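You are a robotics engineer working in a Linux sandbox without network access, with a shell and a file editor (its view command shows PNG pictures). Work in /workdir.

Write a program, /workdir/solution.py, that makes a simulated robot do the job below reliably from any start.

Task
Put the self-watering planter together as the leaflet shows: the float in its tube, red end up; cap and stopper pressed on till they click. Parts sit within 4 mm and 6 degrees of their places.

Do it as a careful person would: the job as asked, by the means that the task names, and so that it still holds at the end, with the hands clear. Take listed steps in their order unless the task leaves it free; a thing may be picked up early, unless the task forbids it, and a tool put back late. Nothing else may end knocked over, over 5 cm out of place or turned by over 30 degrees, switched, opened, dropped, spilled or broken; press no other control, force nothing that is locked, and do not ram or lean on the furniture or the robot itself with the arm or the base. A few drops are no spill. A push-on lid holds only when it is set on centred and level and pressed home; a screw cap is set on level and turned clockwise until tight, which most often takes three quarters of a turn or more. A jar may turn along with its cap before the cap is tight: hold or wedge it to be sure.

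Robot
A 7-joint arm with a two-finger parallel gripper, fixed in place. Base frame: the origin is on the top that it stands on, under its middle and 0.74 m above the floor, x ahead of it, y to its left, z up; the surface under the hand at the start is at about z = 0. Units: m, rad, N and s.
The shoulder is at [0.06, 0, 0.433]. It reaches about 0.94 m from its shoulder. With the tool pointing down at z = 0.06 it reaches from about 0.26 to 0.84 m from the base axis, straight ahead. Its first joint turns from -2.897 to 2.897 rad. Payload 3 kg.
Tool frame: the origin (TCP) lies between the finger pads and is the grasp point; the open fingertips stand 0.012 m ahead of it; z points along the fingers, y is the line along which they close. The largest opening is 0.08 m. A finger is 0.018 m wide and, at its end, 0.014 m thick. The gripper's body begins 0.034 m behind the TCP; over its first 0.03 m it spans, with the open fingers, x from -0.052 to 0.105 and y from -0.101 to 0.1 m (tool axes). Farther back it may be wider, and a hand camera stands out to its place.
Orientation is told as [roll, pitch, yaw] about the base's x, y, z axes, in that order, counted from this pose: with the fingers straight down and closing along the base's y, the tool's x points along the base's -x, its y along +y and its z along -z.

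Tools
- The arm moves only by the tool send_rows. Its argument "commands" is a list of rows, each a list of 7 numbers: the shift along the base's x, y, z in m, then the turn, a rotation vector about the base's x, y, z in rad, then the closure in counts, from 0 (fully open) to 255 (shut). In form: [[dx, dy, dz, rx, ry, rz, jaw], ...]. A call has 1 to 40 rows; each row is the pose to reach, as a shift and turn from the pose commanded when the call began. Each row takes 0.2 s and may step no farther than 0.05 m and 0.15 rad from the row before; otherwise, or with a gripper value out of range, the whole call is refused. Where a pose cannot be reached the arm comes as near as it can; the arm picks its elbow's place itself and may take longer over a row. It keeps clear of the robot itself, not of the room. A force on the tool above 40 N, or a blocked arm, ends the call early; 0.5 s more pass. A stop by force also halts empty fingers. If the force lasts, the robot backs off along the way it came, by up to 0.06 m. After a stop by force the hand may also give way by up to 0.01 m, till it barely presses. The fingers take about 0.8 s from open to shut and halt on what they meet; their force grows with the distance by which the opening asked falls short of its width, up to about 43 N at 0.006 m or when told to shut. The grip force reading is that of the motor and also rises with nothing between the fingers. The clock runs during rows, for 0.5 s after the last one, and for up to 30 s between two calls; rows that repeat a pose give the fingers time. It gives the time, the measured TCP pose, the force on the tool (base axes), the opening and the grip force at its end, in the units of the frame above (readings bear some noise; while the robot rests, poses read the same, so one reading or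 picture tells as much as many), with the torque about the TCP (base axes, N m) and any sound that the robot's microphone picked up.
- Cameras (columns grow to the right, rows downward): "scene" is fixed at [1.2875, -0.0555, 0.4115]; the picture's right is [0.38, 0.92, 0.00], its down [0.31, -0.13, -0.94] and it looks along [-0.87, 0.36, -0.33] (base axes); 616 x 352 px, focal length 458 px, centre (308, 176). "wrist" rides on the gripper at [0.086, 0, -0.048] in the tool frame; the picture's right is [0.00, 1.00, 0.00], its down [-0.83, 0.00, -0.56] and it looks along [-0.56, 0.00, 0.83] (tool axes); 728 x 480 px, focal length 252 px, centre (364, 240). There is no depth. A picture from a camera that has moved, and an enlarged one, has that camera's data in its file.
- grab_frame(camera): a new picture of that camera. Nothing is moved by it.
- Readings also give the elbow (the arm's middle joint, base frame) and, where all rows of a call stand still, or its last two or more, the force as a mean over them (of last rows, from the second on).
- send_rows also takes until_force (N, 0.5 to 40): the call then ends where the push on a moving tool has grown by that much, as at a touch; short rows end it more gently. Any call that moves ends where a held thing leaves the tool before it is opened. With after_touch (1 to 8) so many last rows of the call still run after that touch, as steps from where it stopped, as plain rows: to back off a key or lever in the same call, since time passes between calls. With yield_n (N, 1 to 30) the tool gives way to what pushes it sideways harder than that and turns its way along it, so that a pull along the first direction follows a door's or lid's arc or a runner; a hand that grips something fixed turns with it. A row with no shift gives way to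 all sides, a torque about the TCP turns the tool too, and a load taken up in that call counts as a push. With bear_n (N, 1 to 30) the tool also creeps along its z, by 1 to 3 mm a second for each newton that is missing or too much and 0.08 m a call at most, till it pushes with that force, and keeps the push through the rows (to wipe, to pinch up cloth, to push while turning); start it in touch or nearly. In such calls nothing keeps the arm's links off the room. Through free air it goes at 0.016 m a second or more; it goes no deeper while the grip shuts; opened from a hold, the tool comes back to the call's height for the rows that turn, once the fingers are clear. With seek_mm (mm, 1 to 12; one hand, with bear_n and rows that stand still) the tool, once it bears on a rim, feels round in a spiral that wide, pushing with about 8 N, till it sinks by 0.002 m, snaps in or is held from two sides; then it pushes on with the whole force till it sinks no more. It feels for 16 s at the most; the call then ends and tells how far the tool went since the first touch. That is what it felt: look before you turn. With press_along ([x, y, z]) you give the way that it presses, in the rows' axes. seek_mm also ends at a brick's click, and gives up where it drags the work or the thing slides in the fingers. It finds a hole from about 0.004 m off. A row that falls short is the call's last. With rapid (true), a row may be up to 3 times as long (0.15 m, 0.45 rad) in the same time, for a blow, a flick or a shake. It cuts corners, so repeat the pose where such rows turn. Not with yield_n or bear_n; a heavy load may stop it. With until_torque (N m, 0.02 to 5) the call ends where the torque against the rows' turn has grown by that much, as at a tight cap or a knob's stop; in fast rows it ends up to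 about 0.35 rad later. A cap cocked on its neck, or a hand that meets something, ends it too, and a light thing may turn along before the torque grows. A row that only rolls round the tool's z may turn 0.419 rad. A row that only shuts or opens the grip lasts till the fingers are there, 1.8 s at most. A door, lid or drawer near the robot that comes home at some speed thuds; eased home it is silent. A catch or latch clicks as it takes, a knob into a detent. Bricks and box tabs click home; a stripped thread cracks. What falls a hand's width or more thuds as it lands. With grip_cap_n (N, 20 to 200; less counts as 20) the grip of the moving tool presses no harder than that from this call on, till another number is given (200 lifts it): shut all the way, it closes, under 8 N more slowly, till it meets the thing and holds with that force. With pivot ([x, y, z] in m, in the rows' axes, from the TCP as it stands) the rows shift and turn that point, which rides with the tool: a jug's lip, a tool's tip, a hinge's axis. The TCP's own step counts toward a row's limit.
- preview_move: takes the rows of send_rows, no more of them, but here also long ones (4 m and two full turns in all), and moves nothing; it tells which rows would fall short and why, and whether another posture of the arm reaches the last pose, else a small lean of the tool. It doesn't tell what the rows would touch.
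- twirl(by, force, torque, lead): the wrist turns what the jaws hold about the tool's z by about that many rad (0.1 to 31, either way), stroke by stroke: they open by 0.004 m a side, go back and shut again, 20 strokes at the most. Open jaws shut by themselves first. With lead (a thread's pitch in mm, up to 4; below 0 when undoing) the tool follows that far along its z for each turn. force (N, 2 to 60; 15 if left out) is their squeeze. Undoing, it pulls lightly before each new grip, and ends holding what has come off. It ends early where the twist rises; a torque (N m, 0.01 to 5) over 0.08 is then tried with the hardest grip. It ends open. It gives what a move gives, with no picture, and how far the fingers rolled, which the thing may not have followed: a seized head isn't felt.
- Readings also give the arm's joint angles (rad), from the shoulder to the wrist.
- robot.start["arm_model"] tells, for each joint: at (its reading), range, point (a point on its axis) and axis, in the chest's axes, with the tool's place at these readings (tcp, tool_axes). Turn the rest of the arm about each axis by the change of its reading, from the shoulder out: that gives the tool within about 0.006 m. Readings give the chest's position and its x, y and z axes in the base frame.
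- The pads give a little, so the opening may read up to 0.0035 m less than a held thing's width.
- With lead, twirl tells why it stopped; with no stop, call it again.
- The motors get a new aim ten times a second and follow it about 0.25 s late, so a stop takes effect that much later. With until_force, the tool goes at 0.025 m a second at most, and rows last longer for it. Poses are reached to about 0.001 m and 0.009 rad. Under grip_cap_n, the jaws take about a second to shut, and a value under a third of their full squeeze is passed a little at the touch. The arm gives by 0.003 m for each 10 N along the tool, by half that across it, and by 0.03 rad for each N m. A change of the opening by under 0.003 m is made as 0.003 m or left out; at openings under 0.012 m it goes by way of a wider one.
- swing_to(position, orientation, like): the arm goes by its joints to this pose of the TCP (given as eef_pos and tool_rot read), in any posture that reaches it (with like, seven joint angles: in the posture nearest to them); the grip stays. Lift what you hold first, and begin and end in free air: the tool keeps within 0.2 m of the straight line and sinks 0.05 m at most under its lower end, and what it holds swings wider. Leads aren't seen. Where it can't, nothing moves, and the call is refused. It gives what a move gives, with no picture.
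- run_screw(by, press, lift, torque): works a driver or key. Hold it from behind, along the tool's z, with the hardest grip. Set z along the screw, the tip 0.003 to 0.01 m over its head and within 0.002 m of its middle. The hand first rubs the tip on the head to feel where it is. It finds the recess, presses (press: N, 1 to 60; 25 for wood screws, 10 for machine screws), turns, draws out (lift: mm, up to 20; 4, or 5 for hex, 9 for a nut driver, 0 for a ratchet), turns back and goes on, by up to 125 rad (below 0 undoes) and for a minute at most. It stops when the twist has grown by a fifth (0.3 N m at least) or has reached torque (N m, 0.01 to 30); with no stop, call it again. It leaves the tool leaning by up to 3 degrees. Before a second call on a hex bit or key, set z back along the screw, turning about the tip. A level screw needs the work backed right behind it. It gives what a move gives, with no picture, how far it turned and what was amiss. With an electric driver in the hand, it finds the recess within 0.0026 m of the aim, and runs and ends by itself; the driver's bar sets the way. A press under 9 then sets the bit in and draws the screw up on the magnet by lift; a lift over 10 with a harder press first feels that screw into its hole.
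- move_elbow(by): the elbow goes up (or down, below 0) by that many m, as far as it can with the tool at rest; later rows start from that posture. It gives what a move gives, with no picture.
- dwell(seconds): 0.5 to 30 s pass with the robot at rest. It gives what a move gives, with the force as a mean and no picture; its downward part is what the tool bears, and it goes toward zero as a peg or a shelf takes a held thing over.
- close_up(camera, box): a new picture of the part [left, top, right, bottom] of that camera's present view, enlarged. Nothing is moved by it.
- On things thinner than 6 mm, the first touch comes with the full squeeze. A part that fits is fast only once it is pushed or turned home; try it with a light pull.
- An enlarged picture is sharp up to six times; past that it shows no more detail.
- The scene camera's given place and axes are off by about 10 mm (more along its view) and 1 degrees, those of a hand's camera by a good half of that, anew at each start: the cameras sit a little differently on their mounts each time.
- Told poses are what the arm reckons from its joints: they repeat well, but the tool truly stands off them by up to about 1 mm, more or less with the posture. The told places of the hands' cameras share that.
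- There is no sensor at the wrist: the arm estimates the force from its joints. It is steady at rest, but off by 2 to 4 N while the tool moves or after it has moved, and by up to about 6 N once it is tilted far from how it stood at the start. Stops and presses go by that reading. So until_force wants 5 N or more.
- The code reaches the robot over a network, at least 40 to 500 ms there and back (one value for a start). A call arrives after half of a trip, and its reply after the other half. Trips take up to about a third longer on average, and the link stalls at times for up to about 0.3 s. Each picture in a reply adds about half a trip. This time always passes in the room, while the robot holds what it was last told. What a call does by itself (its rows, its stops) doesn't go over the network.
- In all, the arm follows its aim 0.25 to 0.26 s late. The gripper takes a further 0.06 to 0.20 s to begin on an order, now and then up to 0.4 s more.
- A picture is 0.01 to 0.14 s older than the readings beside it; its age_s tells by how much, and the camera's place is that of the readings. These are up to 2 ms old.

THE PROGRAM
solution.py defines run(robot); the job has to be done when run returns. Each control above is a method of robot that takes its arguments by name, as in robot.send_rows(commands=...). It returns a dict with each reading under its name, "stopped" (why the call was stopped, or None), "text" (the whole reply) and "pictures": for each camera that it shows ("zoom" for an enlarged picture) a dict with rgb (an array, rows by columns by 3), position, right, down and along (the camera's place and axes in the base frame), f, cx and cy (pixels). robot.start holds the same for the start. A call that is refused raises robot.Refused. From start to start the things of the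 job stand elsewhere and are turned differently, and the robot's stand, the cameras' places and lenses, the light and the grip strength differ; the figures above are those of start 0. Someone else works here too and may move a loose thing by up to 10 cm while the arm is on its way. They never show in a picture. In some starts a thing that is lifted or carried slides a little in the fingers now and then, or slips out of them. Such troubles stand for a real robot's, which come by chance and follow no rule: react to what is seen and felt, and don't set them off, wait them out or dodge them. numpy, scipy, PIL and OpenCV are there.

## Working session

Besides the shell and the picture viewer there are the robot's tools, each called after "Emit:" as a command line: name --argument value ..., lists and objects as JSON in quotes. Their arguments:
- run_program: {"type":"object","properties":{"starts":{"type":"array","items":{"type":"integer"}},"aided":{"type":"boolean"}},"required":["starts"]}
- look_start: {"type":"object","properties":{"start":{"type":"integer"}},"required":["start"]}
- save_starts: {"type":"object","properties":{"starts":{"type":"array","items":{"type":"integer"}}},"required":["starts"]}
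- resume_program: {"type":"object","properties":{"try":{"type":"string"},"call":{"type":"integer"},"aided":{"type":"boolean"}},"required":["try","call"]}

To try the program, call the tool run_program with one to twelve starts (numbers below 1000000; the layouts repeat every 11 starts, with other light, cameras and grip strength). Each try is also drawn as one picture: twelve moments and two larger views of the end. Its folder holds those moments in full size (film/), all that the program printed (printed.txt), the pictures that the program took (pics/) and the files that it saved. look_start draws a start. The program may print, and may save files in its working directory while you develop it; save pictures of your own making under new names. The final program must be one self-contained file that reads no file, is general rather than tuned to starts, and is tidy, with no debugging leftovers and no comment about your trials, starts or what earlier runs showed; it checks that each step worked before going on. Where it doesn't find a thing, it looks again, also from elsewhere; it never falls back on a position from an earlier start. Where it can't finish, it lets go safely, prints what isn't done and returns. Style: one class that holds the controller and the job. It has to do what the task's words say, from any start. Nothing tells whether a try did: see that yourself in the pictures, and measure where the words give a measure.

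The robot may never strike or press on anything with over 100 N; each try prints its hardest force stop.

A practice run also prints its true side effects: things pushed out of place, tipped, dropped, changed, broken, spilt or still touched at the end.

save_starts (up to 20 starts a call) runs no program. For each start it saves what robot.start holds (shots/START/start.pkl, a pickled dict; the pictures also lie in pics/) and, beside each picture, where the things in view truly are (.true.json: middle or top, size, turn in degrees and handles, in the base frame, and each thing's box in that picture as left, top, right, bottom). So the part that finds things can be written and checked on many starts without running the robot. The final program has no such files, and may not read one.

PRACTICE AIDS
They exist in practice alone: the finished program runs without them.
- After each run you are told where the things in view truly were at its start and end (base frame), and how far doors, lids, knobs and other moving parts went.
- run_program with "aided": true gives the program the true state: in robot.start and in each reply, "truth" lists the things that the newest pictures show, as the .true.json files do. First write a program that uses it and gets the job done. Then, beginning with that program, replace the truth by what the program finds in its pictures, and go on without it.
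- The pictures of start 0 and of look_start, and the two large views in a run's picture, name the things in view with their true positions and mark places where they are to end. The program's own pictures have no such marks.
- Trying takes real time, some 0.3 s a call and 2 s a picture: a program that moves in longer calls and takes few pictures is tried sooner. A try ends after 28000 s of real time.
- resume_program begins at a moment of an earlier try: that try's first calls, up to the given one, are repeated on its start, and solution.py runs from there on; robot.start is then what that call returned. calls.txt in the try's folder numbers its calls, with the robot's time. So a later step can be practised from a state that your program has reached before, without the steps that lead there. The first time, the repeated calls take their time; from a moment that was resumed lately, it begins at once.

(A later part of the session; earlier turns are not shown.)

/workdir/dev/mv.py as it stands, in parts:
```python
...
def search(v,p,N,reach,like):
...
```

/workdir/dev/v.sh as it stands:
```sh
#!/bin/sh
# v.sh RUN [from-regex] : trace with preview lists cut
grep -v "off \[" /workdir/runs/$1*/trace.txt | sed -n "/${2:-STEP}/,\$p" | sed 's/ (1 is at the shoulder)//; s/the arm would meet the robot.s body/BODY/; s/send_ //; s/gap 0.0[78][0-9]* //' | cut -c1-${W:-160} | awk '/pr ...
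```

```bash
cd /workdir && python3 - <<'E'
import re,glob
for f in sorted(glob.glob('runs/04[67]*/trace.txt')+glob.glob('runs/063*/trace.txt')+glob.glob('runs/070*/trace.txt')):
    step='survey'; hi={}
    for l in open(f):
        if l.startswith('STEP'): step=l.split()[2]
        m=re.search(r' q \[([^]]*)\]',l)
        if m:
            q=[float(x) for x in m.group(1).split()]
            if abs(q[2])>1.5: hi.setdefault(step,[]).append(q[2])
    if hi: print(f.split('/')[1],{k:(len(v),max(v,key=abs)) for k,v in hi.items()})
E
W=190 N=2 dev/v.sh 070_start248 'STEP #30' | sed -n '1,/STEP #121/p' | grep -v "^plan.*None\|locate" | cut -c1-150 | head -70
```

```text
046_start213 {'tube': (1, 1.8)}
046_start216 {'tube': (7, -2.2)}
047_start216 {'seedling': (1, 1.7)}
047_start224 {'survey': (1, -1.6)}
047_start229 {'stopper': (1, -1.6), 'tube': (1, -1.9)}
063_start236 {'seedling': (1, -1.9)}
063_start240 {'tube': (1, 1.6), 'basket': (6, 2.4)}
063_start241 {'cap': (3, -1.9), 'basket': (26, -1.9), 'seedling': (2, -1.6)}
070_start246 {'tube': (1, 1.6)}
070_start248 {'seedling': (14, 2.5)}
070_start249 {'seedling': (1, 1.7)}
070_start252 {'deck': (24, 2.9)}
STEP #30 deck
plan #31 2.0s ('deck', (array([0.012, 0.277, 0.02 , 4.605, 0.   , 0.   ]), np.float64(0.048), array([0., 0., 1.]), np.float64(2.04)))
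   #32 t78 [0.358 0.269 0.242] [-0.52  0.4  -0.  ] gap 0.048 G0 F [-1.6, -0.6, 0.1] q [0.5 0.  0.1 2.6 0.5 0.8 0.7]    
   #33 t85 [0.171 0.323 0.105] [2.04 0.2  0.  ] gap 0.048 G0 F [1.6, -0.1, 2.3] q [ 1.2  0.4  0.   2.7 -0.7  0.3 -0.2]    
   #34 t91 [0.011 0.277 0.074] [-1.68  0.    0.  ] gap 0.048 G0 F [-0.2, -2.6, 0.4] q [ 1.5  0.5  0.   2.6 -2.1  0.  -1.1]    
refresh #35 0.2s (True, 'deck@[0.011 0.275 0.012] err[-0.8 -0.7  0.1] dyaw0.3 tilt0.0/0')
   #36 t94 [0.011 0.275 0.074] [-1.67  0.   -0.  ] gap 0.048 G0 F [-0.5, -2.0, 0.2] q [ 1.4  0.5  0.   2.6 -2.1  0.  -1.1]    
   #37 t98 [0.012 0.276 0.02 ] [-1.68 -0.    0.  ] gap 0.048 G0 F [0.6, -1.1, 1.0] q [ 1.3  0.7  0.2  2.5 -2.2  0.1 -1. ] 7   
between_fingers #38 0.1s (np.True_, 'deck@[0.011 0.275 0.012] err[-23.8  73.3   0.1] dyaw-3.7 tilt0.0/0')
   #39 t100 [0.011 0.276 0.02 ] [-1.68 -0.    0.  ] gap 0.0 G22 F [0.4, -1.1, 1.0] q [ 1.3  0.7  0.2  2.5 -2.2  0.1 -1. ]    
   #40 t102 [0.011 0.276 0.02 ] [-1.68 -0.    0.  ] gap 0.048 G0 F [0.5, -1.0, 1.1] q [ 1.3  0.7  0.2  2.5 -2.2  0.1 -1. ]    
   #41 t105 [0.012 0.276 0.085] [-1.68 -0.    0.  ] gap 0.048 G0 F [0.3, -1.5, 1.4] q [ 1.5  0.5 -0.1  2.7 -2.  -0.  -1.2]    
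   #42 t106 [0.012 0.275 0.085] [-1.68 -0.    0.  ] G0 F [0.4, -1.3, 1.4] q [ 1.5  0.5 -0.1  2.7 -2.  -0.  -1.2]    
   #44 t117 [-0.003  0.326  0.208] [ 2.24  0.34 -0.  ] G0 F [1.8, -1.9, 0.0] q [ 1.8 -0.   0.   2.7 -0.2  0.7 -0.3]    
   #45 t119 [-0.005  0.336  0.222] [1.84 0.4  0.  ] G0 F [1.9, 0.5, 0.6] q [ 1.7  0.   0.   2.6 -0.   0.9 -0. ]    
   #48 t123 [0.033 0.265 0.161] [ 1.57  0.4  -0.  ] G0 F [1.6, 1.3, 1.3] q [ 1.8  0.1 -0.1  2.9  0.1  0.6  0. ]    
   #51 t132 [0.062 0.36  0.161] [-2.72 -0.22  0.  ] G0 F [-1.3, 0.3, 1.0] q [ 0.9  0.2  0.6  2.8  0.3  0.3 -2.3]    
   #52 t135 [0.063 0.254 0.16 ] [-2.09 -0.4   0.  ] G0 F [0.5, 1.5, 1.5] q [ 0.8  0.   0.7  2.9  0.3  0.6 -2.9]    
find #53 7.0s (True, 'deck@[0.034 0.203 0.013] err[-0.7  0.5  1.1] dyaw0.1 tilt0.0/0')
plan_tow #54 16.2s (array([ 0.125,  0.234,  0.04 ,  1.44 ,  0.6  , -0.6  ]), 28, array([ 0.018,  0.355,  0.038,  1.68 ,  0.36 , -0.48 ]), [0.056, 0, 0
   #55 t167 [0.063 0.254 0.16 ] [-2.09 -0.4   0.  ] G0 F [0.4, 1.6, 1.6] q [ 0.8  0.   0.7  2.9  0.3  0.6 -2.9]    
   #56 t174 [0.093 0.358 0.161] [ 2.47  0.22 -0.37] G0 F [1.3, -3.3, 1.7] q [ 1.6  0.5  0.3  2.6  1.7 -0.6 -2.4]    
   #57 t176 [0.097 0.358 0.16 ] [ 2.25  0.31 -0.43] G0 F [2.1, -2.7, 1.1] q [ 2.   0.6 -0.1  2.4  2.2 -0.6 -2.7]    
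   #58 preview 7 rows: row 1, 2, 3, 4, 5, 6, 7 (row 1: BODY; short by 0.097 m and 0.0 rad; another posture of the arm reac
   #59 preview 9 rows: row 1, 2, 3, 4, 5, 6, 7, 8, 9 (row 1: BODY; short by 0.097 m and 0.0 rad; another posture of the ar
   #65 t185 [0.42 0.   0.16] [ 0.78  0.3  -0.43] G0 F [3.2, 2.8, 2.0] q [ 0.8  0.6 -0.4  2.3  2.5 -0.5 -3. ]    
   #66 t190 swing [ 0.479 -0.     0.333] [-0. -0.  0.] G0 F [0.4, -1.3, 0.0] q [ 0.  -0.2 -0.   2.6 -0.   0.8  0. ]    
plan_tow #67 17.0s (array([ 0.125,  0.234,  0.04 ,  1.44 ,  0.6  , -0.6  ]), 28, array([ 0.018,  0.355,  0.038,  1.68 ,  0.36 , -0.48 ]), [0.056, 0, 0
   #68 t220 [0.479 0.    0.333] [-0. -0.  0.] G0 F [0.3, -1.3, 0.1] q [ 0.  -0.2 -0.   2.6 -0.   0.8  0. ]    
   #69 t227 [0.098 0.263 0.077] [ 1.44  0.6  -0.6 ] G0 F [3.4, 1.4, 2.2] q [ 0.8  0.7  0.7  2.5 -1.1  1.2  0.9]    
refresh #70 0.0s (False, 'deck@[0.034 0.203 0.013] err[-0.7  0.5  1.1] dyaw0.1 tilt0.0/0')
   #71 t229 [0.098 0.262 0.077] [ 1.44  0.6  -0.6 ] G0 F [3.6, 1.5, 2.1] q [ 0.8  0.7  0.7  2.5 -1.1  1.2  0.9]    
   #73 t234 [0.035 0.265 0.223] [ 1.57  0.4  -0.  ] G0 F [2.2, 0.0, 0.8] q [ 0.8 -0.3  0.9  2.9  0.3  0.9 -0.2]    
   #76 t238 [0.034 0.266 0.16 ] [1.57 0.4  0.  ] G0 F [2.8, 1.1, 2.1] q [ 0.7  0.1  0.9  2.9 -0.1  0.6  0.2]    
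   #79 t246 [0.061 0.36  0.16 ] [-2.72 -0.22  0.  ] G0 F [1.0, 0.2, 0.8] q [ 0.1  0.6  1.1  2.7 -0.8  0.5 -1.5]    
   #80 t250 [0.064 0.254 0.16 ] [-2.09 -0.4  -0.  ] G0 F [-0.4, 0.3, 0.9] q [-0.2  0.6  1.3  2.9 -0.9  0.8 -2.2]    
find #81 3.4s (True, 'deck@[0.034 0.202 0.013] err[-0.8  0.4  1.3] dyaw0.2 tilt0.0/0')
plan_tow #82 18.2s (array([ 0.125,  0.234,  0.04 ,  1.44 ,  0.6  , -0.6  ]), 28, array([ 0.018,  0.355,  0.038,  1.68 ,  0.36 , -0.48 ]), [0.056, 0, 0
   #83 t282 [0.064 0.254 0.16 ] [-2.09 -0.4   0.  ] G0 F [-0.3, 0.3, 1.1] q [-0.2  0.6  1.3  2.9 -0.9  0.8 -2.2]    
   #84 t289 [0.095 0.358 0.16 ] [ 2.47  0.22 -0.38] G0 F [1.0, -2.8, 1.0] q [ 0.8  0.2  0.6  2.7 -1.6  0.5  0.4]    
   #85 t295 [0.098 0.263 0.077] [ 1.44  0.6  -0.6 ] G0 F [2.6, 1.3, 1.4] q [ 1.1  0.6  0.5  2.5 -1.   1.1  0.9]    
refresh #86 0.0s (False, 'deck@[0.034 0.202 0.013] err[-0.8  0.4  1.3] dyaw0.2 tilt0.0/0')
   #87 t297 [0.097 0.264 0.078] [ 1.44  0.6  -0.6 ] G0 F [3.9, 0.6, 2.4] q [ 1.1  0.6  0.5  2.5 -1.   1.1  0.9]    
   #88 t302 [0.125 0.233 0.04 ] [ 1.44  0.6  -0.6 ] G0 F [4.3, 0.4, 1.8] q [ 1.1  0.7  0.4  2.5 -1.1  1.   0.9] 7   
   #89 t307 [0.058 0.237 0.039] [ 1.44  0.72 -0.59] G0 F [3.7, 0.7, 1.7] q [ 1.1  0.8  0.5  2.4 -0.9  1.1  0.9] 10  row 22: touch 
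   #90 t312 [0.027 0.241 0.03 ] [ 1.44  0.72 -0.36] G0 F [2.5, 1.4, 1.9] q [ 1.   0.8  0.5  2.5 -0.8  1.   0.8] 10  row 21: touch 
   #91 t321 [0.018 0.333 0.038] [ 1.68  0.48 -0.48] G0 F [4.6, -2.1, 1.5] q [ 1.2  0.8  0.5  2.3 -1.1  1.   0.9] 10   
   #92 t324 [0.018 0.352 0.038] [ 1.68  0.36 -0.48] G0 F [4.3, 0.7, 1.6] q [ 1.2  0.8  0.5  2.4 -1.1  0.9  1. ] 10  row 11: touch 
   #93 t326 [0.018 0.352 0.038] [ 1.68  0.36 -0.48] G0 F [4.3, 0.7, 1.6] q [ 1.2  0.8  0.5  2.4 -1.1  0.9  1. ]    
   #94 t328 [0.018 0.352 0.103] [ 1.68  0.36 -0.48] G0 F [3.8, 0.5, 0.3] q [ 1.1  0.6  0.6  2.5 -1.   1.   0.9]    
drag #94 0.0s deck@[-0.042  0.287  0.013] err[-77.4  85.4   1.3] dyaw48.2 tilt0.0/0
pick #94 105.6s (True, 'deck', 'drag')
   #95 t329 [0.018 0.352 0.103] [ 1.68  0.36 -0.48] G0 F [3.7, 0.6, 0.4] q [ 1.1  0.6  0.6  2.5 -1.   1.   0.9]    
   #97 t333 [-0.043  0.349  0.223] [ 1.57  0.4  -0.  ] G0 F [2.4, 0.7, 1.5] q [0.9 0.1 0.9 2.6 0.  0.9 0.2]    
   #100 t338 [-0.049  0.318  0.164] [1.57 0.21 0.  ] G0 F [-0.2, -0.3, 3.3] q [ 0.9  0.2  0.9  2.8 -0.2  0.4  0.5]    
   #103 t346 [-0.027  0.307  0.165] [-2.35 -0.2   0.  ] G0 F [-0.6, -0.1, 0.1] q [ 0.2  0.5  1.2  2.8 -0.9  0.5 -1.6]    
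find #104 3.7s (True, 'deck@[-0.049  0.285  0.013] err[-0.6  0.5  1.4] dyaw-0.0 tilt0.0/0')
plan #105 27.2s ('deck', (array([-0.049,  0.285,  0.022,  4.764,  0.12 ,  0.   ]), np.float64(0.048), array([0., 0., 1.]), np.float64(3.75)))
   #106 t379 [-0.027  0.307  0.165] [-2.35 -0.2   0.  ] gap 0.048 G0 F [-0.5, 0.0, 0.0] q [ 0.2  0.5  1.2  2.8 -0.9  0.5 -1.6]    
   #107 t382 [-0.049  0.286  0.077] [-1.52  0.12 -0.  ] gap 0.048 G0 F [-0.4, -1.0, 1.3] q [ 0.9  0.6  0.7  2.7 -2.   0.4 -1.3]    
refresh #108 0.2s (True, 'deck@[-0.049  0.284  0.013] err[-0.8 -0.5  1.4] dyaw0.0 tilt0.0/0')
   #109 t385 [-0.049  0.284  0.077] [-1.52  0.12  0.  ] gap 0.048 G0 F [0.2, -1.8, 0.8] q [ 0.9  0.6  0.7  2.7 -2.1  0.4 -1.3]    
   #110 t389 [-0.049  0.284  0.022] [-1.52  0.12  0.  ] gap 0.048 G0 F [-0.7, -0.9, 1.2] q [ 0.9  0.9  0.6  2.6 -2.2  0.5 -1.2] 7   
between_fingers #111 0.1s (np.True_, 'deck@[-0.049  0.284  0.013] err[-0.8 -0.5  1.4] dyaw0.0 tilt0.0/0')
   #112 t392 [-0.049  0.284  0.022] [-1.51  0.12  0.  ] gap 0.0288 G33 F [-1.3, -1.0, 0.7] q [ 0.9  0.9  0.6  2.6 -2.2  0.5 -1.2]    
   #113 t398 [-0.049  0.324  0.119] [-1.84  0.12  0.  ] gap 0.0288 G33 F [0.2, -1.5, -1.7] q [ 0.8  0.5  0.8  2.7 -1.7  0.4 -1.3]    
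pick #113 35.7s (True, 'deck', '')
low_way #113 0.4s [[-0.05, 0.32, 0.14, 4.45], [-0.05, 0.32, 0.14, 4.45], [0.3, 0.3, 0.14, 3.74]]
   #115 t405 [0.305 0.3   0.116] [-2.55  0.12  0.  ] gap 0.0288 G33 F [0.1, -1.2, -0.5] q [ 0.3  0.4  0.4  2.6 -1.5  0.2 -1.7]    
sight_load #116 0.1s ('deck@[0.304 0.3   0.107] err[-0.8 -0.   0.8] dyaw-0.3 tilt0.3/0', np.float64(0.99))
```

```bash
cd /workdir && W=175 N=1 dev/v.sh 070_start248 'STEP #228' | grep -B7 -A1 "left the" | grep -v "^plan.*None\|locate\|preview" | cut -c1-175; W=175 N=1 dev/v.sh 070_start246 'STEP #163' | head -24
```

```text
   #251 t830 [0.7   0.31  0.111] [-3.14  0.66  0.  ] gap 0.0545 G0 F [3.0, -1.0, 0.4] q [ 0.2  0.9  0.3  1.6 -1.8  0.4 -1.2]    
   #252 t835 [0.733 0.31  0.067] [-3.13  0.66  0.  ] gap 0.0545 G0 F [1.7, -1.2, 1.5] q [ 0.2  1.1  0.2  1.4 -1.7  0.4 -1.3] 7   
between_fingers #253 0.1s (np.True_, 'seedling@[0.735 0.311 0.056] err[-0.9  0.7  0.2] dyaw0.5 tilt0.0/0')
   #254 t837 [0.733 0.311 0.067] [-3.13  0.66  0.  ] gap 0.034 G34 F [1.7, -1.2, 1.5] q [ 0.2  1.1  0.2  1.4 -1.7  0.4 -1.3]    
   #255 t839 [0.733 0.311 0.085] [-3.14  0.66  0.  ] gap 0.034 G33 F [3.0, 0.2, -0.5] q [ 0.2  1.1  0.3  1.5 -1.7  0.4 -1.3]    
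pick #255 8.9s (True, 'seedling', '')
low_way #255 0.9s [[0.73, 0.31, 0.09, 3.15], [0.73, 0.16, 0.09, 3.15], [0.5, 0.16, 0.09, 3.05]]
   #257 t848 [0.56  0.162 0.085] [3.08 0.66 0.  ] gap 0.0225 G0 F [3.0, -0.8, -0.6] q [-0.1  0.7  0.3  2.2 -2.4  0.5 -0.6]   row 19: the held thing left the tool 
   #258 t849 [0.56  0.162 0.085] [3.08 0.66 0.  ] gap 0.0435 G0 F [3.0, -0.6, -0.3] q [-0.1  0.7  0.3  2.2 -2.4  0.5 -0.6]    
--
   #313 t984 [0.569 0.099 0.094] [0.26 0.8  0.  ] gap 0.055 G0 F [-1.9, 0.7, 0.9] q [ 0.5  1.  -0.3  1.5  0.2  1.5 -0.2]    
   #314 t988 [0.53  0.088 0.056] [0.26 0.8  0.  ] gap 0.055 G0 F [-2.9, 0.0, 0.9] q [ 0.5  1.  -0.3  1.7  0.2  1.3 -0.2] 7   
between_fingers #315 0.1s (np.True_, 'seedling@[0.528 0.088 0.047] err[-0.6  0.9  0.3] dyaw1.0 tilt0.0/0')
   #316 t990 [0.53  0.088 0.056] [0.26 0.8  0.  ] gap 0.0345 G33 F [-4.0, 1.4, 0.2] q [ 0.5  1.  -0.3  1.7  0.2  1.3 -0.2]    
   #317 t992 [0.53  0.089 0.074] [0.26 0.8  0.  ] gap 0.0345 G33 F [-2.5, 0.4, -0.6] q [ 0.5  0.9 -0.3  1.7  0.2  1.4 -0.2]    
pick #317 22.1s (True, 'seedling', '')
low_way #317 1.1s [[0.53, 0.09, 0.07, 0.27], [0.53, -0.06, 0.07, 0.27], [0.28, 0.14, 0.07, 2.65]]
   #319 t998 [0.53  0.02  0.074] [0.26 0.8  0.  ] gap 0.023 G0 F [-3.4, -0.2, 2.2] q [ 0.4  0.9 -0.3  1.8  0.1  1.3 -0.2]   row 5: the held thing left the tool 
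   #320 t1000 [0.53  0.02  0.074] [ 0.26  0.8  -0.  ] gap 0.044 G0 F [-3.2, -0.3, 1.4] q [ 0.4  0.9 -0.3  1.8  0.1  1.3 -0.2]    
--
   #404 t1220 [0.525 0.084 0.056] [3.12 0.8  0.  ] gap 0.055 G0 F [2.5, -1.1, 1.0] q [ 0.   0.7  0.1  2.4 -2.9  0.7 -0.2] 7   
between_fingers #405 0.1s (np.True_, 'seedling@[0.527 0.083 0.048] err[-0.9 -0.3  1.4] dyaw0.8 tilt0.4/0')
   #406 t1223 [0.525 0.084 0.056] [3.12 0.8  0.  ] gap 0.0348 G33 F [2.4, -1.2, 1.0] q [ 0.   0.7  0.1  2.4 -2.9  0.7 -0.2]    
   #407 t1224 [0.525 0.082 0.076] [3.13 0.81 0.01] gap 0.0348 G33 F [1.7, -1.2, 0.2] q [ 0.   0.6  0.1  2.4 -2.9  0.7 -0.2]    
pick #407 18.9s (True, 'seedling', '')
low_way #407 0.9s [[0.53, 0.08, 0.08, 3.13], [0.52, 0.03, 0.08, 3.13], [0.4, 0.13, 0.08, 3.05]]
   #412 t1233 [0.524 0.082 0.199] [3.13 0.81 0.01] gap 0.023 G0 F [3.1, -1.1, 0.6] q [ 0.   0.2  0.1  2.5 -2.7  0.4 -0.3]   row 8: the held thing left the tool 
   #413 t1235 [0.524 0.082 0.199] [3.13 0.81 0.01] gap 0.044 G0 F [2.9, -1.4, 1.3] q [ 0.   0.2  0.1  2.5 -2.8  0.4 -0.3]    
--
   #455 t1398 [0.249 0.311 0.154] [-3.09  1.    0.  ] gap 0.0343 G33 F [3.5, -1.5, 1.9] q [-1.  -0.4  2.4  2.7 -1.7  0.7 -0.1]    
sight_load #456 0.4s ('seedling@[0.253 0.312 0.145] err[-1.8  1.  -1.7] dyaw-0.0 tilt2.9/3', np.float64(0.77))
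sight_planter #456 0.1s (np.False_, 'deck@[0.306 0.301 0.071] err[-0.2 -0.3  0.6] dyaw-0.0 tilt0.0/0')
   #458 t1404 [0.214 0.326 0.227] [ 2.88  0.6  -0.  ] gap 0.0343 G33 F [1.4, -0.9, 0.2] q [-0.9  0.1  2.2  2.8 -1.1  0.8 -0.6]    
   #461 t1411 [0.204 0.327 0.275] [2.88 0.6  0.01] gap 0.0343 G33 F [3.1, -0.8, 0.6] q [-1.   0.3  2.3  2.8 -1.1  1.  -0.7]    
find_planter #462 4.9s (False, 'trough@[0.304 0.3   0.035] err[-1.4 -0.4  0. ] dyaw0.3 tilt0.0/0')
low_way #462 0.2s [[0.2, 0.33, 0.28, 2.88], [0.2, 0.33, 0.28, 2.88], [0.25, 0.31, 0.28, 2.99]]
   #464 t1419 [0.246 0.313 0.21 ] [2.98 1.05 0.01] gap 0.023 G0 F [4.4, -0.4, 1.4] q [-1.  -0.2  2.4  2.7 -1.3  1.  -0.3]   row 13: the held thing left the tool 
   #465 t1420 [0.246 0.312 0.21 ] [2.99 1.05 0.01] gap 0.044 G0 F [4.2, -0.8, 1.2] q [-1.  -0.2  2.4  2.7 -1.3  1.  -0.3]  thud  
STEP #163 seedling
plan #164 22.3s ('seedling', (array([0.776, 0.316, 0.069, 0.912, 0.   , 0.   ]), np.float64(0.054), array([0., 0., 1.]), np.float64(17.3)))
   #165 t391 [0.349 0.253 0.143] [ 0.97 -0.13  0.  ] gap 0.0541 G0 F [0.9, -0.9, 3.0] q [ 0.5  0.3  0.1  2.8 -0.4 -0.1  0. ]    
   #166 t395 [0.776 0.316 0.125] [ 0.91 -0.   -0.  ] gap 0.0541 G0 F [-0.6, -2.2, 2.2] q [ 0.3  1.2  0.2  0.9 -0.2  1.  -0.4]    
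refresh #167 0.2s (True, 'seedling@[0.777 0.316 0.056] err[1.8 0.6 0.2] dyaw-0.1 tilt0.0/0')
   #168 t397 [0.777 0.315 0.124] [0.91 0.   0.  ] gap 0.0541 G0 F [-0.9, -2.3, 2.1] q [ 0.3  1.2  0.2  0.9 -0.2  1.  -0.4]    
   #169 t400 [0.776 0.316 0.07 ] [ 0.92 -0.    0.  ] gap 0.0541 G0 F [-1.4, -1.5, 2.0] q [ 0.3  1.4  0.2  0.8 -0.2  1.  -0.4] 7   
between_fingers #170 0.1s (np.True_, 'seedling@[0.777 0.316 0.056] err[1.8 0.6 0.2] dyaw-0.1 tilt0.0/0')
   #171 t402 [0.777 0.316 0.07 ] [ 0.92 -0.   -0.  ] gap 0.0334 G28 F [-1.4, -1.6, 1.7] q [ 0.3  1.4  0.2  0.8 -0.2  1.  -0.4]    
   #172 t403 [0.777 0.316 0.088] [0.92 0.   0.  ] gap 0.0334 G27 F [0.1, -0.1, 0.7] q [ 0.3  1.3  0.2  0.8 -0.2  1.  -0.4]    
pick #172 23.6s (True, 'seedling', '')
low_way #172 0.7s [[0.78, 0.32, 0.09, 0.92], [0.78, 0.17, 0.09, 0.92], [0.46, 0.12, 0.09, 1.1]]
   #174 t414 [0.46  0.255 0.16 ] [ 1.1 -0.   0. ] gap 0.0226 G2 F [-0.4, -0.9, 1.6] q [ 0.2  0.4  0.3  2.5 -0.3  0.4 -0.3]    
   #175 t415 [0.46  0.254 0.16 ] [ 1.1 -0.   0. ] gap 0.0437 G0 F [-0.4, -0.9, 1.9] q [ 0.2  0.4  0.3  2.5 -0.3  0.3 -0.3]    
insert #175 2.0s (False, 'seedling')
   #177 t418 [0.435 0.316 0.243] [ 1.04  0.4  -0.  ] gap 0.0435 G0 F [0.0, -1.1, 1.7] q [ 0.3  0.4  0.5  2.1 -0.3  1.1 -0.1]    
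find_planter #178 1.0s (True, 'trough@[0.405 0.262 0.035] err[ 1.7 -0.4 -0. ] dyaw-0.3 tilt0.0/0')
   #179 t420 [0.435 0.316 0.243] [ 1.04  0.4  -0.  ] G0 F [-0.1, -1.1, 1.5] q [ 0.3  0.4  0.5  2.1 -0.3  1.1 -0.1]    
   #181 t422 [0.492 0.308 0.223] [1.05 0.4  0.  ] G0 F [2.4, 0.1, 2.7] q [ 0.3  0.5  0.4  2.  -0.4  1.1 -0.1]    
   #184 t427 [0.452 0.23  0.237] [ 0.26  0.   -0.  ] G0 F [0.9, -0.8, 0.1] q [ 0.2  0.1  0.4  2.6 -0.1  0.5  0.3]    
   #187 t433 [0.451 0.233 0.237] [ 2.36 -0.   -0.  ] G0 F [0.5, -0.4, 2.7] q [ 0.   0.1  0.5  2.6 -0.1  0.5 -1.8]    
locate 3 3 0.7 [0.445 0.271 0.091] 93
find #188 5.8s (True, 'seedling@[0.445 0.271 0.091] err[ 1.7  1.  -0. ] dyaw0.4 tilt92.5/92')
plan #189 2.2s ('seedling', (array([ 0.449,  0.253,  0.094, -0.93 , -0.615,  0.   ]), np.float64(0.056), array([0., 0., 1.]), np.float64(8.06)))
```

```bash
cd /workdir && cat src/b_parts.py
```

```text
# ---------------------------------------------------------------- the parts
# A part's own frame has its origin under the middle of its foot.

BASKET_HOLES = (0.056, -0.056)
GAUGE_HOLE = 0.108
RACK = box((-0.113, -0.01), (-0.065, -0.025), (0.009, 0.035))
TUBE_SOCKET = np.array([-0.09, -0.045, 0.009])


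def shape(name, solids, holes=(), symmetry=0.0, sunk=False):
    """How a part looks: convex solids with their colours, and the rims of holes through the first of them.

    symmetry is the turn about z after which it looks the same (0: round); walls hide the near edges of a sunk one.
    """
    (first, colour), height = solids[0], max(solid[:, 2].max() for solid, _ in solids)
    return SimpleNamespace(name=name, solids=solids, holes=holes, symmetry=symmetry, sunk=sunk, colour=colour,
                           core=(first.min(0) + first.max(0)) / 2, size=np.ptp(first, axis=0), middle=height / 2 * UP)


def part(looks, skin, seated=None, sure=0.7, stances=(), low_level=None):
    """A part: how it looks, loose and seated, points on its skin, and the support that makes a find of it sure.

    stances are the hand's (cost, lean, level of the fingertips over the foot) in taking it.
    At low_level it can be taken as well when it lies.
    """
    low, high = skin.min(0), skin.max(0)
    shares = [(1, 1, 1)] if looks.symmetry else [(1, 0.38, 1), (0.75, 0.75, 1), (0.38, 1, 1)]
    bounds = np.array([[low + high, (high - low) * share] for share in shares]) / 2
    return SimpleNamespace(**vars(looks), skin=skin, bounds=bounds, seated=seated or looks, sure=sure,
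                           stances=stances, low_level=low_level)


def gentle(level):
    leans = (0.0, -0.12, 0.12, -0.22, 0.22, -0.32, 0.32, -0.42, 0.42, 0.55, -0.5, 0.68)
    return [(0.15 * rank, lean, level) for rank, lean in enumerate(leans)]


def make_parts():
    walls = box_skin(box((-0.135, 0.135), (-0.05, 0.05), (0.02, 0.07)), 0.004)
    walls = np.vstack([walls[(abs(walls[:, :2]) > [0.134, 0.049]).any(1)], walls * [0.963, 0.9, 1]])
    walls = walls[(abs(walls[:, :2]) > [0.129, 0.044]).any(1) & (walls[:, 2] > 0.03)]
    trough = part(shape('trough', [(np.vstack([rounded_rectangle(0.264, 0.097, 0.011, 0.001),
                                               rounded_rectangle(0.2698, 0.098, 0.011, 0.0685),
                                               rounded_rectangle(0.267, 0.095, 0.01, 0.07)]), 'teal')],
                        symmetry=np.pi), walls, sure=0.6)

    board_top = box_skin(box((-0.135, 0.135), (-0.08, 0.08), (0.009, 0.009)), 0.008)
    board = part(shape('board', [(np.vstack([rounded_rectangle(0.27, 0.16, 0.001, z) for z in (0, 0.009)]), 'wood')],
                       symmetry=np.pi),
                 np.vstack([board_top, box_skin(RACK)]), sure=0.5)

    plate = [(np.vstack([rounded_rectangle(0.2553, 0.0853, 0.007, z) for z in (0, 0.005)]), 'clay'),
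             (lathe((0.0152, 0.005), (0.0152, 0.024)), 'clay')]
    bores = list(zip((*BASKET_HOLES, GAUGE_HOLE), (0.025, 0.025, 0.0123)))
    holes = [(ring(radius, 0, x), ring(radius, 0.005, x)) for x, radius in bores]
    top = box_skin(box((-0.128, 0.128), (-0.043, 0.043), (0.005, 0.005)))
    for x, radius in bores:
        top = top[norm(top[:, :2] - [x, 0]) > radius]
    deck = part(shape('deck', plate, holes, 2 * np.pi),
                np.vstack([top, round_skin((0.0152, 0.005), (0.0152, 0.024), (0.011, 0.024))]),
                shape('deck', plate, holes, 2 * np.pi, sunk=True), sure=0.72, stances=gentle(0.0075))

    head = (lathe((0.0143, 0.009), (0.0153, 0.01), (0.0153, 0.0228), (0.0141, 0.024)), 'blue')
    stopper = part(shape('stopper', [head, (lathe((0.0096, 0), (0.0096, 0.009)), 'blue')]),
                   round_skin((0.0096, 0), (0.0153, 0.009), (0.0153, 0.024), (0, 0.024)), shape('stopper', [head]),
                   sure=0.7, stances=gentle(0.0105))

    collar = lathe((0.0155, 0.0535), (0.0155, 0.0585))
    tube = part(shape('tube', [(lathe((0.009, 0), (0.01125, 0.0025), (0.01125, 0.104)), 'glass'), (collar, 'grey')]),
                np.vstack([round_skin((0.01125, 0), (0.01125, 0.104)), ring(0.0155, 0.056)]),
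                shape('tube', [(collar, 'smoke'), (lathe((0.01125, 0.0585), (0.01125, 0.104)), 'clear')]),
                sure=0.66, stances=gentle(0.079), low_level=0.012)

    knob = (lathe((0.005, 0.0685), (0.006, 0.0695), (0.006, 0.086), (0.0045, 0.088)), 'red')
    float_ = part(shape('float', [knob, (lathe((0.002, 0.036), (0.002, 0.0685)), 'red'),
                                  (lathe((0.007, 0), (0.007, 0.035)), 'clear')]),
                  round_skin((0.007, 0), (0.007, 0.036), (0.002, 0.038), (0.002, 0.066), (0.006, 0.0685),
                             (0.006, 0.088), (0, 0.088)),
                  shape('float', [(knob[0], 'pink')]), sure=0.5, stances=gentle(0.072),
                  low_level=0.006)

    cap = part(shape('cap', [(lathe((0.015, 0), (0.015, 0.013), (0.014, 0.014)), 'green')]),
               round_skin((0.015, 0), (0.015, 0.014), (0, 0.014)), sure=0.7, stances=gentle(0.003))

    rim = (lathe((0.029, 0.035), (0.029, 0.046)), 'black')
    basket = part(shape('basket', [rim, (lathe((0.0188, 0), (0.0223, 0.035)), 'black')]),
                  round_skin((0.0188, 0), (0.0223, 0.035), (0.029, 0.035), (0.029, 0.046), (0.021, 0.046)),
                  shape('basket', [rim]), sure=0.72, stances=gentle(0.038), low_level=0.01)

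    leaves = [(np.reshape(rim_mm, (-1, 3)) / 1000, 'green') for rim_mm in (
        (-0.5, 0, 79, 5.5, 1, 81.5, 11.5, 5.5, 87, 11.5, 11.5, 91, 7.5, 20, 93.5,
         0, 33, 94.5, -5, 23, 94, -10.5, 12.5, 93, -11, 5.5, 87.5, -6.5, 1.5, 83),
        (0, -1.5, 79, -7, -2.5, 81.5, -11, -8, 85.5, -10.5, -14.5, 89, -5.5, -23.5, 90,
         0, -33.5, 91, 5.5, -24, 90, 10, -16.5, 89, 12, -9, 85.5, 9, -3.5, 80.5))]
    leaf = np.vstack([ring(share, 0, count=20) * [0.013, 0.018, 0] + [0, 0.018, 0] for share in (1, 0.5)])
    leaf[:, 2] = np.interp(leaf[:, 1], (0, 0.006, 0.0125, 0.036), (0.077, 0.0855, 0.09, 0.093))
    crown = ((0.0186, 0.042), (0.0182, 0.051), (0.0165, 0.053))
    plug = round_skin((0.0144, 0), *crown, (0.002, 0.053), (0.002, 0.078))
    under_leaves = ((0, 0.8, 0.041), (0.15, 0.87, 0.041), (0.3, 0.73, 0.041), (1, 0.66, 0.043), (9, 0.0, 0.0485))
    seedling = part(shape('seedling', [(lathe((0.0134, 0), (0.0144, 0.001), *crown), 'soil')] + leaves, symmetry=np.pi),
                    np.vstack([plug, leaf, leaf * [1, -1, 1]]),
                    shape('seedling', [(lathe(*crown), 'soil')] + leaves, symmetry=np.pi),
                    sure=0.55, stances=under_leaves, low_level=0.015)
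    return trough, board, deck, stopper, tube, float_, cap, basket, seedling


TROUGH, BOARD, DECK, STOPPER, TUBE, FLOAT, CAP, BASKET, SEEDLING = make_parts()
CAP_MOUTH = shape('mouth', [(ring(0.0113, 0), 'grey')])
PAD_CORNER = np.array([0.009, 0.049, 0.01])
OPEN_PADS = shape('pads', [((PAD_CORNER - [[0, 0, 0], [0, 0.007, 0], [0, 0.007, 0.015], [0, 0, 0.015]]) * [1, side, 1],
                            'rubber') for side in (-1, 1)])


def turned_like(place, model):
    """An oblong part's place, turned end for end if it then lies more like the model."""
    return place @ upright(0, 0, 0, np.pi * (place[:3, 0] @ model[:3, 0] < 0))


def motion(kind, before, after):
    """The least motion that takes a part from one place to another, as far as its looks tell."""
    flips = (0, np.pi) if kind.symmetry == np.pi else (0,)
    return max((after @ upright(0, 0, 0, flip) @ np.linalg.inv(before) for flip in flips), key=np.trace)


def grounded(kind, axes):
    """A part on the ground, turned so, with its middle over the origin."""
    return frame(np.r_[-(axes @ kind.skin.mean(0))[:2], -(kind.skin @ axes[2]).min()], axes)


def laid(kind, angle):
    return grounded(kind, turn([0, angle, 0]))


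def on_side(kind, side=1):
    return min((laid(kind, side * angle) for angle in np.arange(1.2, 1.9, 0.02)),
               key=lambda place: apply(place, kind.skin.mean(0))[2])


def standing(looks):
    """The ways in which a part may stand, as far as its first solid tells them apart."""
    oblong = looks.size[0] > 1.2 * looks.size[1]
    return [upright(0, 0, 0, yaw) for yaw in (np.arange(24) * np.pi / 24 if oblong else [0])]


def fallen(kind):
    """The other ways in which a part may come to lie, by their kind: on its side and upside down."""
    if kind is DECK:
        return []
    side = on_side(kind)
    sides = [[upright(0, 0, 0, yaw) @ side for yaw in half + np.arange(12) * np.pi / 12] for half in (0, np.pi)]
    return sides + [[laid(kind, np.pi)]] * (kind in (STOPPER, BASKET))


def girth(kind, level):
    """How wide a part is for pads whose tips are at that level over its foot."""
    return 2 * norm(kind.skin[abs(kind.skin[:, 2] - level - 0.009) < 0.009, :2]).max()


def canonical(kind, place):
    """The same place of a round part, turned about its own axis so that its x points up as far as it can."""
    return place if kind.symmetry else place @ upright(0, 0, 0, np.arctan2(place[2, 1], place[2, 0]))


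def grips_across(kind, place):
    """(cost, tool frame, the part's frame, width) of the ways to take a part by its sides."""
    spins, stances = [(0, spin) for spin in np.arange(48) * np.pi / 24], kind.stances
    erect = not (kind.symmetry or 0.3 < tilt(place) < 2.8)
    if tilt(place) > 0.3:
        levels = enumerate(filter(None, (kind.stances[0][2], kind.low_level)))
        stances = [(0.6 * abs(lean) + rank, lean, level)
                   for rank, level in levels for lean in np.arange(-3.1, 3.15, 0.1)]
        if tilt(place) < 2.8:
            spins = [(5 * abs(roll), np.arctan2(place[2, 1], place[2, 0]) + side + roll)
                     for side in (0, np.pi) for roll in (0, 0.3, -0.3)]
    for (cost, lean, level), (extra, spin) in itertools.product(stances, spins):
        height = level + max(0.012 * np.cos(lean) + 0.009 * abs(np.sin(lean)), 0.006)
        spun = place @ upright(0, 0, 0, spin)
        tool = spun @ tool_frame(np.array([0.003 * (kind is SEEDLING) * np.sin(lean), 0, height, 0, lean, 0]))
        yield cost + extra, tool, spun if erect else canonical(kind, place), girth(kind, level)


def grips_along(kind, place):
    """The same for taking a short part that lies on its side by its ends."""
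    radius, length = kind.skin.max(0)[[0, 2]]
    spun = canonical(kind, place)
    for side, lean in itertools.product((1, -1), np.arange(-0.3, 0.8, 0.15)) if length < 0.05 else ():
        above = frame((radius / 2, 0, length / 2), np.array([[0, 0, 1], [-side, 0, 0], [0, -side, 0]]))
        yield 3 + abs(lean), spun @ above @ tool_frame(np.array([0, 0, 0, 0, lean, 0])), spun, length


def grips(kind, place, ground):
    """The ways to have a part between the pads. A lying one may be met askew: the closing pads then square it."""
    lying = 1.1 < tilt(place) < 2.0
    for cost, tool, held, width in [*grips_across(kind, place), *(grips_along(kind, place) if lying else ())]:
        rise = max(0, ground + 0.002 - apply(tool, corners(finger_boxes(width + 0.009)[:2]))[:, 2].min())
        if tool[2, 2] > -0.6 or rise > abs(tool[2, :3]) @ [0.009, 0, 0.012] - 0.003:
            continue
        tool[:3, 3] += rise * (UP - tool[2, 1] * tool[:3, 1]) / (1 - tool[2, 1] ** 2)
        for skew in (0, 0.2, -0.2, 0.4, -0.4) if lying and (abs(tool[2, 1]) < 0.1 or cost >= 3) else (0,):
            pose = pose_of(frame(tool[:3, 3], turn(skew * UP) @ tool[:3, :3]))
            yield SimpleNamespace(cost=cost + 15 * skew ** 2, pose=pose, grasp=np.linalg.inv(tool) @ held, width=width,
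                                  span=width / np.cos(skew) + 0.021 * abs(np.tan(skew)))


def shoving(kind, place, way, ground, angles):
    """The pose in which the shut hand, turned by these angles, stands just behind a thing to push it that way."""
    skin, tips = apply(place, kind.skin), apply(tool_frame(np.r_[0, 0, 0, angles]), corners(finger_boxes(0)[:4]))
    middle, height = skin.mean(0), ground + 0.0025 - tips[:, 2].min()
    lane = (skin - middle)[abs((skin - middle) @ np.cross(UP, way)) < 0.025]
    tips = tips[tips[:, 2] + height < max(skin[:, 2].max(), ground + 0.015)]
    foot = tips[tips[:, 2] + height < ground + 0.012].mean(0)
    back = ((tips - foot) @ way).max() - (lane @ way).min() + 0.006
    return np.r_[(middle - foot - back * way)[:2], height, angles]


def rolling(kind, place, way, back, angles):
    """The same for fingertips that stand just over the thing, that far behind its ridge, to roll it along."""
    body = apply(place, kind.solids[0][0])
    tips = apply(tool_frame(np.r_[0, 0, 0, angles]), corners(finger_boxes(0)[:2]))
    foot = tips[tips[:, 2] < tips[:, 2].min() + 0.002].mean(0)
    return np.r_[(body.mean(0) - foot - back * way)[:2], body[:, 2].max() + 0.003 - tips[:, 2].min(), angles]


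FINGERTIPS = np.vstack([np.linspace(*edge, 40) for block in finger_boxes(0.08)[:2]
                        for edge in itertools.combinations(corners(block[None]), 2) if np.equal(*edge).sum() == 2])


def hooked(x, y, *angles):
    """The pose in which the open hand, turned by these angles, dips one fingertip into a hole of the lying deck."""
    points = apply(tool_frame(np.r_[0, 0, 0, angles]), FINGERTIPS)
    low = points[:, 2].min()
    dipped = points[points[:, 2] < low + 0.004, :2]
    return np.r_[[x, y] - (dipped.min(0) + dipped.max(0)) / 2, 0.0012 - low, angles]


def climbs(pose, way):
    """Whether the dipped fingertip leads that way with an edge so shallow that it would climb out of the hole."""
    points = apply(tool_frame(pose), FINGERTIPS)
    upper, lower = ((points[points[:, 2] < level] @ way).max() for level in (0.005, 0.003))
    return upper - lower > 0.002


def towed(place, hole, to):
    """Where the lying deck trails to when its hole at that x is dragged a short way, to a point."""
    shift = np.r_[to - apply(place, [hole, 0, 0])[:2], 0]
    swing = hole * (place[:3, 1] @ shift) / (0.07 ** 2 + hole ** 2)
    return frame(shift) @ place @ upright(hole, 0, 0, swing) @ frame((-hole, 0, 0))
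```

```bash
cd /workdir && W=230 N=1 dev/v.sh 070_start248 'find #352' | grep -v "^plan.*None\|locate" | head -24; sed -n 1,303p src/a_geometry.py | sed -n '/^# .*the robot/,$p' | head -170
```

```text
find #352 6.3s (True, 'seedling@[0.586 0.03  0.021] err[ 0.2 -0.2  0.9] dyaw14.0 tilt85.0/84')
   #353 preview 11 rows: row 9, 10, 11 (row 9: joint 5 at its end; short by 0.008 m and 0.209 rad; no clear posture reaches the last
plan #361 6.8s ('seedling', (array([ 0.593,  0.026,  0.024, -0.739,  0.584, -0.   ]), np.float64(0.06), array([0., 0., 1.]), np.float64(3.97)))
   #362 t1102 [0.587 0.03  0.176] [-0.26 -0.    0.  ] gap 0.06 G0 F [0.2, -0.3, 1.3] q [ 0.3  0.4 -0.2  2.3  0.2  0.5  0.2]    
   #363 t1106 [0.593 0.025 0.078] [-0.73  0.58  0.  ] gap 0.06 G0 F [-3.6, -1.1, 0.1] q [ 0.1  0.8 -0.2  1.8  0.6  1.1  0.3]    
refresh #364 0.2s (True, 'seedling@[0.586 0.03  0.021] err[0.  0.4 0.9] dyaw14.4 tilt85.0/84')
   #365 t1108 [0.593 0.027 0.08 ] [-0.74  0.58 -0.01] gap 0.06 G0 F [-2.9, -2.3, -0.9] q [ 0.1  0.8 -0.2  1.8  0.6  1.1  0.3]    
   #366 t1112 [0.593 0.025 0.024] [-0.73  0.58  0.  ] gap 0.06 G0 F [-4.4, -2.7, 1.2] q [ 0.1  1.  -0.2  1.7  0.6  1.   0.3] 7   
   #367 t1114 [0.593 0.025 0.024] [-0.73  0.58  0.  ] gap 0.0348 G33 F [-4.5, -2.8, 1.4] q [ 0.1  1.  -0.2  1.7  0.6  1.   0.3]    
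   #368 t1115 [0.593 0.027 0.042] [-0.73  0.58  0.  ] gap 0.0345 G34 F [-2.6, -3.0, -0.5] q [ 0.1  0.9 -0.2  1.8  0.6  1.   0.3]    
pick #368 35.5s (True, 'seedling', 'aside')
low_way #368 0.3s [[0.59, 0.03, 0.06, -0.73], [0.59, 0.03, 0.06, -0.73], [0.53, 0.09, 0.06, -0.73]]
   #370 t1123 [0.527 0.088 0.093] [-0.62 -0.8   0.  ] gap 0.0345 G33 F [4.4, 1.0, 1.8] q [ 1.3  1.  -0.6  2.5  0.9 -0.4  0.7]   row 26: the arm was blocked (forearm on something outside) 
   #371 t1125 [0.526 0.088 0.091] [-0.63 -0.55 -0.  ] gap 0.0345 G34 F [2.9, 0.0, 1.2] q [ 1.   0.8 -0.5  2.5  0.7 -0.3  0.7]    
low_way #371 0.4s [[0.53, 0.09, 0.09, -0.63], [0.53, 0.09, 0.09, -0.63], [0.53, 0.09, 0.09, -0.57]]
low_way #371 0.5s [[0.53, 0.09, 0.09, -0.63], [0.53, 0.09, 0.09, -0.63], [0.53, 0.09, 0.09, -0.56]]
   #372 preview 7 rows: row 5, 6, 7 (row 5: joint 6 at its end; short by 0.002 m and 0.244 rad; another posture of the arm reaches 
   #380 t1153 [0.525 0.088 0.091] [-0.21 -0.9   0.  ] gap 0.0345 G33 F [3.5, -0.3, -1.1] q [ 1.9  1.6 -0.9  2.3  2.9  0.4 -1. ]    
sight_load #381 0.4s ('seedling@[0.528 0.086 0.082] err[-1.1 -0.9  1.2] dyaw2.0 tilt1.0/6', np.float64(0.4))
   #382 t1157 [0.525 0.088 0.07 ] [-0.19 -0.88  0.  ] gap 0.0345 G33 F [3.8, 1.0, 1.6] q [ 1.9  1.7 -0.9  2.3  2.9  0.4 -0.9] 15   
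   #383 t1159 [0.525 0.088 0.061] [-0.19 -0.88 -0.  ] gap 0.0345 G33 F [2.9, -1.2, 1.3] q [ 1.9  1.7 -0.9  2.3  2.9  0.4 -0.9] 6   
lower #383 0.0s (True, 'seedling', array([-0. , -0.2,  4.6]), 4, array([-0.19, -0.88, -0.  ]))
   #384 t1161 [0.525 0.088 0.061] [-0.19 -0.88  0.  ] gap 0.0555 G0 F [2.8, -1.1, 1.6] q [ 1.9  1.7 -0.9  2.3  2.9  0.4 -0.9]    
   #385 t1163 [0.476 0.1   0.101] [-0.19 -0.88  0.  ] gap 0.0555 G0 F [4.5, -0.5, 2.0] q [ 2.   1.6 -0.9  2.5  2.8  0.4 -0.9]    
# ---------------------------------------------------------------- the robot
# A pose of the hand is (x, y, z, yaw, lean, roll). Its yaw is not wrapped, so it also tells how far the wrist is wound.
# A lean above 0 raises the camera's side of the hand.

SHOULDER = np.array([0.06, 0.0, 0.433])
UPPER_ARM, FOREARM, FOREARM_CRANK, LINK_RADIUS, WRIST_RADIUS = 0.327, 0.393, 0.21, 0.07, 0.09
WRIST_WIND = (-2.077, 3.648)
EASY_POSTURE = (-0.2, 0.0, 2.6, 0.0, 0.77, 0.0)  # joints 2 to 7
SHELF_FRONT, SHELF_LEVEL, WALL = 0.1, 0.58, 0.36
FINGERS_DOWN = np.diag([-1.0, 1.0, -1.0])
MOUNTING_PLATE = box((-0.2, 0.148), (-0.135, 0.2145), (0.066, 0.1))
POLE = box((-0.19, -0.14), (0.147, 0.197), (0.1, 0.7))
ROBOT_SKIN = np.vstack([
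    box_skin(MOUNTING_PLATE, 0.008),
    round_skin((0.045, 0.1), (0.045, 0.112), (0.025, 0.112), (0.025, 0.7), step=0.012) + POLE[0] * [1, 1, 0],
    round_skin((0.13, 0), (0.13, 0.066), step=0.01),
    round_skin((0.1, 0.1), (0.1, 0.35), (0.13, 0.38), (0.13, 0.55), step=0.02) + SHOULDER * [1, 1, 0]])


def tool_frame(pose):
    return frame(pose[:3], Rotation.from_euler('ZYX', pose[3:]).as_matrix() @ FINGERS_DOWN)


def azimuth(point):
    return np.arctan2(point[1] - SHOULDER[1], point[0] - SHOULDER[0])


def pose_of(tool, yaw=None):
    """The pose of a tool frame, with the yaw nearest to the given one, or else to the middle of the wrist's range."""
    pose = np.r_[tool[:3, 3], Rotation.from_matrix(tool[:3, :3] @ FINGERS_DOWN).as_euler('ZYX')]
    yaw = azimuth(apply(tool, -0.207 * UP)) + np.mean(WRIST_WIND) if yaw is None else yaw
    pose[3] = yaw + wrap(pose[3] - yaw)
    return pose


def shifted(pose, shift):
    return pose + np.r_[shift, 0, 0, 0]


def arm_joints(pose):
    """Where the flange, the wrist and the elbow stand for a pose, with the elbow up."""
    tool = tool_frame(pose)
    flange = apply(tool, -0.207 * UP)
    outward = (flange - SHOULDER) * [1, 1, 0]
    across = outward - (outward @ tool[:3, 2]) * tool[:3, 2]
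    wrist = flange - 0.088 * across / norm(across)
    span = norm(wrist - SHOULDER)
    bend = np.arccos(np.clip((span ** 2 + UPPER_ARM ** 2 - FOREARM ** 2) / (2 * span * UPPER_ARM), -1, 1))
    rise = np.arcsin((wrist - SHOULDER)[2] / span) + bend
    return flange, wrist, SHOULDER + UPPER_ARM * (np.cos(rise) * outward / norm(outward) + np.sin(rise) * UP)


def wrist_balls(pose):
    """The wrist, and the housing of its joint that stands out to one side."""
    flange, wrist, _ = arm_joints(pose)
    side = np.cross(unit(flange - wrist), tool_frame(pose)[:3, 2])
    return np.array([[*wrist, WRIST_RADIUS], [*(wrist + 0.085 * side), LINK_RADIUS]])


def wrist_bend(pose):
    """The sine of the angle by which the hand is bent inward from the forearm; near 0 the wrist rolls over."""
    _, wrist, elbow = arm_joints(pose)
    side = np.cross(UP, unit((wrist - SHOULDER) * [1, 1, 0]))
    return tool_frame(pose)[:3, 2] @ np.cross(side, turn(FOREARM_CRANK * side) @ unit(wrist - elbow))


def behind_pole(elbow, hand):
    """Whether the arm passes the pole on its far side."""
    x, y, _ = (np.array([SHOULDER, elbow, hand]) - POLE[0]).T
    return wrap(np.diff(np.arctan2(y, x))).sum() < -2


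def round_back(pose):
    """Poses that lead from beside the pole round the robot's back."""
    raised = np.r_[pose[:2], max(pose[2], 0.295), pose[3:]]
    inner = np.r_[SHOULDER[:2] + 0.42 * unit(pose[:2] - SHOULDER[:2]), raised[2:]]
    return [raised, *(swung(inner, bearing) for bearing in np.linspace(2.5, 3.9, 5))]


def strain(pose, row):
    """A rough measure of how awkward a pose is for the arm: 0 at ease, above 1 out of bounds.

    row is the frame of the line of work, with y away from the robot: the wall behind it may carry shelves.
    """
    flange, wrist, elbow = arm_joints(pose)
    stretch, wind = norm(wrist - SHOULDER), pose[3] - azimuth(flange)
    past_pole = abs(azimuth(wrist) - 0.1 * np.sign(azimuth(wrist)))
    links = local(row, np.vstack([flange, np.linspace(wrist, elbow, 5)])) + LINK_RADIUS
    shelved = np.maximum(np.minimum(links[:, 1] - SHELF_FRONT, links[:, 2] - SHELF_LEVEL), links[:, 1] - WALL).max()
    return max(0, (stretch - 0.66) / 0.054, (0.27 - stretch) / 0.06, (past_pole - 1.75) / 0.35, 1 + shelved / 0.02,
               (WRIST_WIND[0] + 0.5 - wind) / 0.55, (wind - WRIST_WIND[1] + 0.5) / 0.55)


def finger_boxes(gap):
    """Both fingers, from the tips back, and last the palm."""
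    half = gap / 2
    sections = [(0.009, 0.0, 0.015, -0.0095, 0.012), (0.0105, 0.002, 0.020, -0.021, -0.0095),
                (0.0105, 0.005, 0.026, -0.034, -0.021)]
    fingers = [box((-x, x), sorted((side * (half + inner), side * (half + outer))), (back, front))
               for x, inner, outer, back, front in sections for side in (-1, 1)]
    return np.array([*fingers, box((-0.021, 0.021), (-0.102, 0.102), (-0.05, -0.034))])


def hand_bodies(gap, camera):
    """The hand as (frame, boxes) in the tool's frame."""
    housing = [box((-0.026, 0.026), (-0.102, 0.102), (-0.07, -0.05)),
               box((-0.032, 0.032), (-0.102, 0.102), (-0.105, -0.07)),
               box((-0.053, -0.02), (-0.017, 0.017), (-0.085, -0.043)),
               box((-0.045, 0.045), (-0.088, 0.045), (-0.15, -0.105)),
               box((-0.06, 0.06), (-0.06, 0.06), (-0.27, -0.15))]
    lens = box((-0.017, 0.017), (-0.017, 0.017), (-0.03, 0.002))
    bracket = box((-0.04, 0.04), (-0.012, 0.012), (-0.01, 0.01))
    return [(np.eye(4), np.vstack([finger_boxes(gap), housing])), (camera, lens[None]),
            (frame((0.06, 0, -0.08), turn([0, -0.58, 0])), bracket[None])]


def distance(place, boxes, obstacles, enough=0.02):
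    """The least distance of boxes at a place from obstacles (x, y, z, radius); below 0 where they overlap."""
    points, ends = local(place, obstacles[:, :3]), corners(boxes)
    near = ((points > ends.min(0) - 2 * enough) & (points < ends.max(0) + 2 * enough)).all(1)
    beyond = abs(points[near, None] - boxes[:, 0]) - boxes[:, 1]
    apart = norm(np.maximum(beyond, 0)) + np.minimum(beyond.max(-1), 0)
    return (apart - obstacles[near, 3:]).min(initial=enough)


def clearance(pose, bodies, obstacles, enough=0.02, floor=True):
    """The least distance of bodies that ride on the tool from obstacles and from the table."""
    tool = tool_frame(pose)
    return min(min(distance(tool @ place, boxes, obstacles, enough),
                   apply(tool @ place, corners(boxes))[:, 2].min() if floor else enough) for place, boxes in bodies)


def spread(poses, step, angle):
    """The poses along straight legs through the given ones, the first left out."""
    out = []
    for a, b in itertools.pairwise(poses):
        count = np.ceil(max(norm(b[:3] - a[:3]) / step, abs(b[3:] - a[3:]).sum() / angle, 1))
        out.extend(np.linspace(a, b, int(count) + 1)[1:])
    return out


def sweep(start, goal):
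    """Poses that lead from one pose to another round the robot's column."""
    ends = np.array([[azimuth(pose), norm((pose - np.r_[SHOULDER, 0, 0, 0])[:2]), *pose[2:]] for pose in (start, goal)])
    count = int(max(abs(ends[1] - ends[0]) / [0.3, 9, 9, 0.9, 9, 9])) + 2
    return [np.r_[SHOULDER[:2] + radius * np.array([np.cos(angle), np.sin(angle)]), rest]
            for angle, radius, *rest in np.linspace(*ends, count)]


def swung(pose, bearing):
    """The pose, carried round the robot's column to that azimuth."""
    angle = bearing - azimuth(pose)
    return np.r_[SHOULDER + turn(angle * UP) @ (pose[:3] - SHOULDER), pose[3] + angle, pose[4:]]


def eased(pose, straighten):
    """A pose like this one at an easy distance and bearing from the robot, where the hand can turn freely."""
    pose = swung(pose, np.clip(azimuth(pose), -1.6, 1.6))
    outward = pose[:2] - SHOULDER[:2]
    radius = np.clip(norm(outward), 0.36, 0.6)
    return np.r_[SHOULDER[:2] + outward * radius / norm(outward), pose[2:4], pose[4:] * (not straighten)]


# Each gives the poses between the two ends of a way.
DETOURS = (lambda start, goal: sweep(start, goal)[1:-1],
           lambda start, goal: [],
           lambda start, goal: sweep(eased(start, False), eased(goal, False)),
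           lambda start, goal: sweep(eased(start, True), eased(goal, True)))
```

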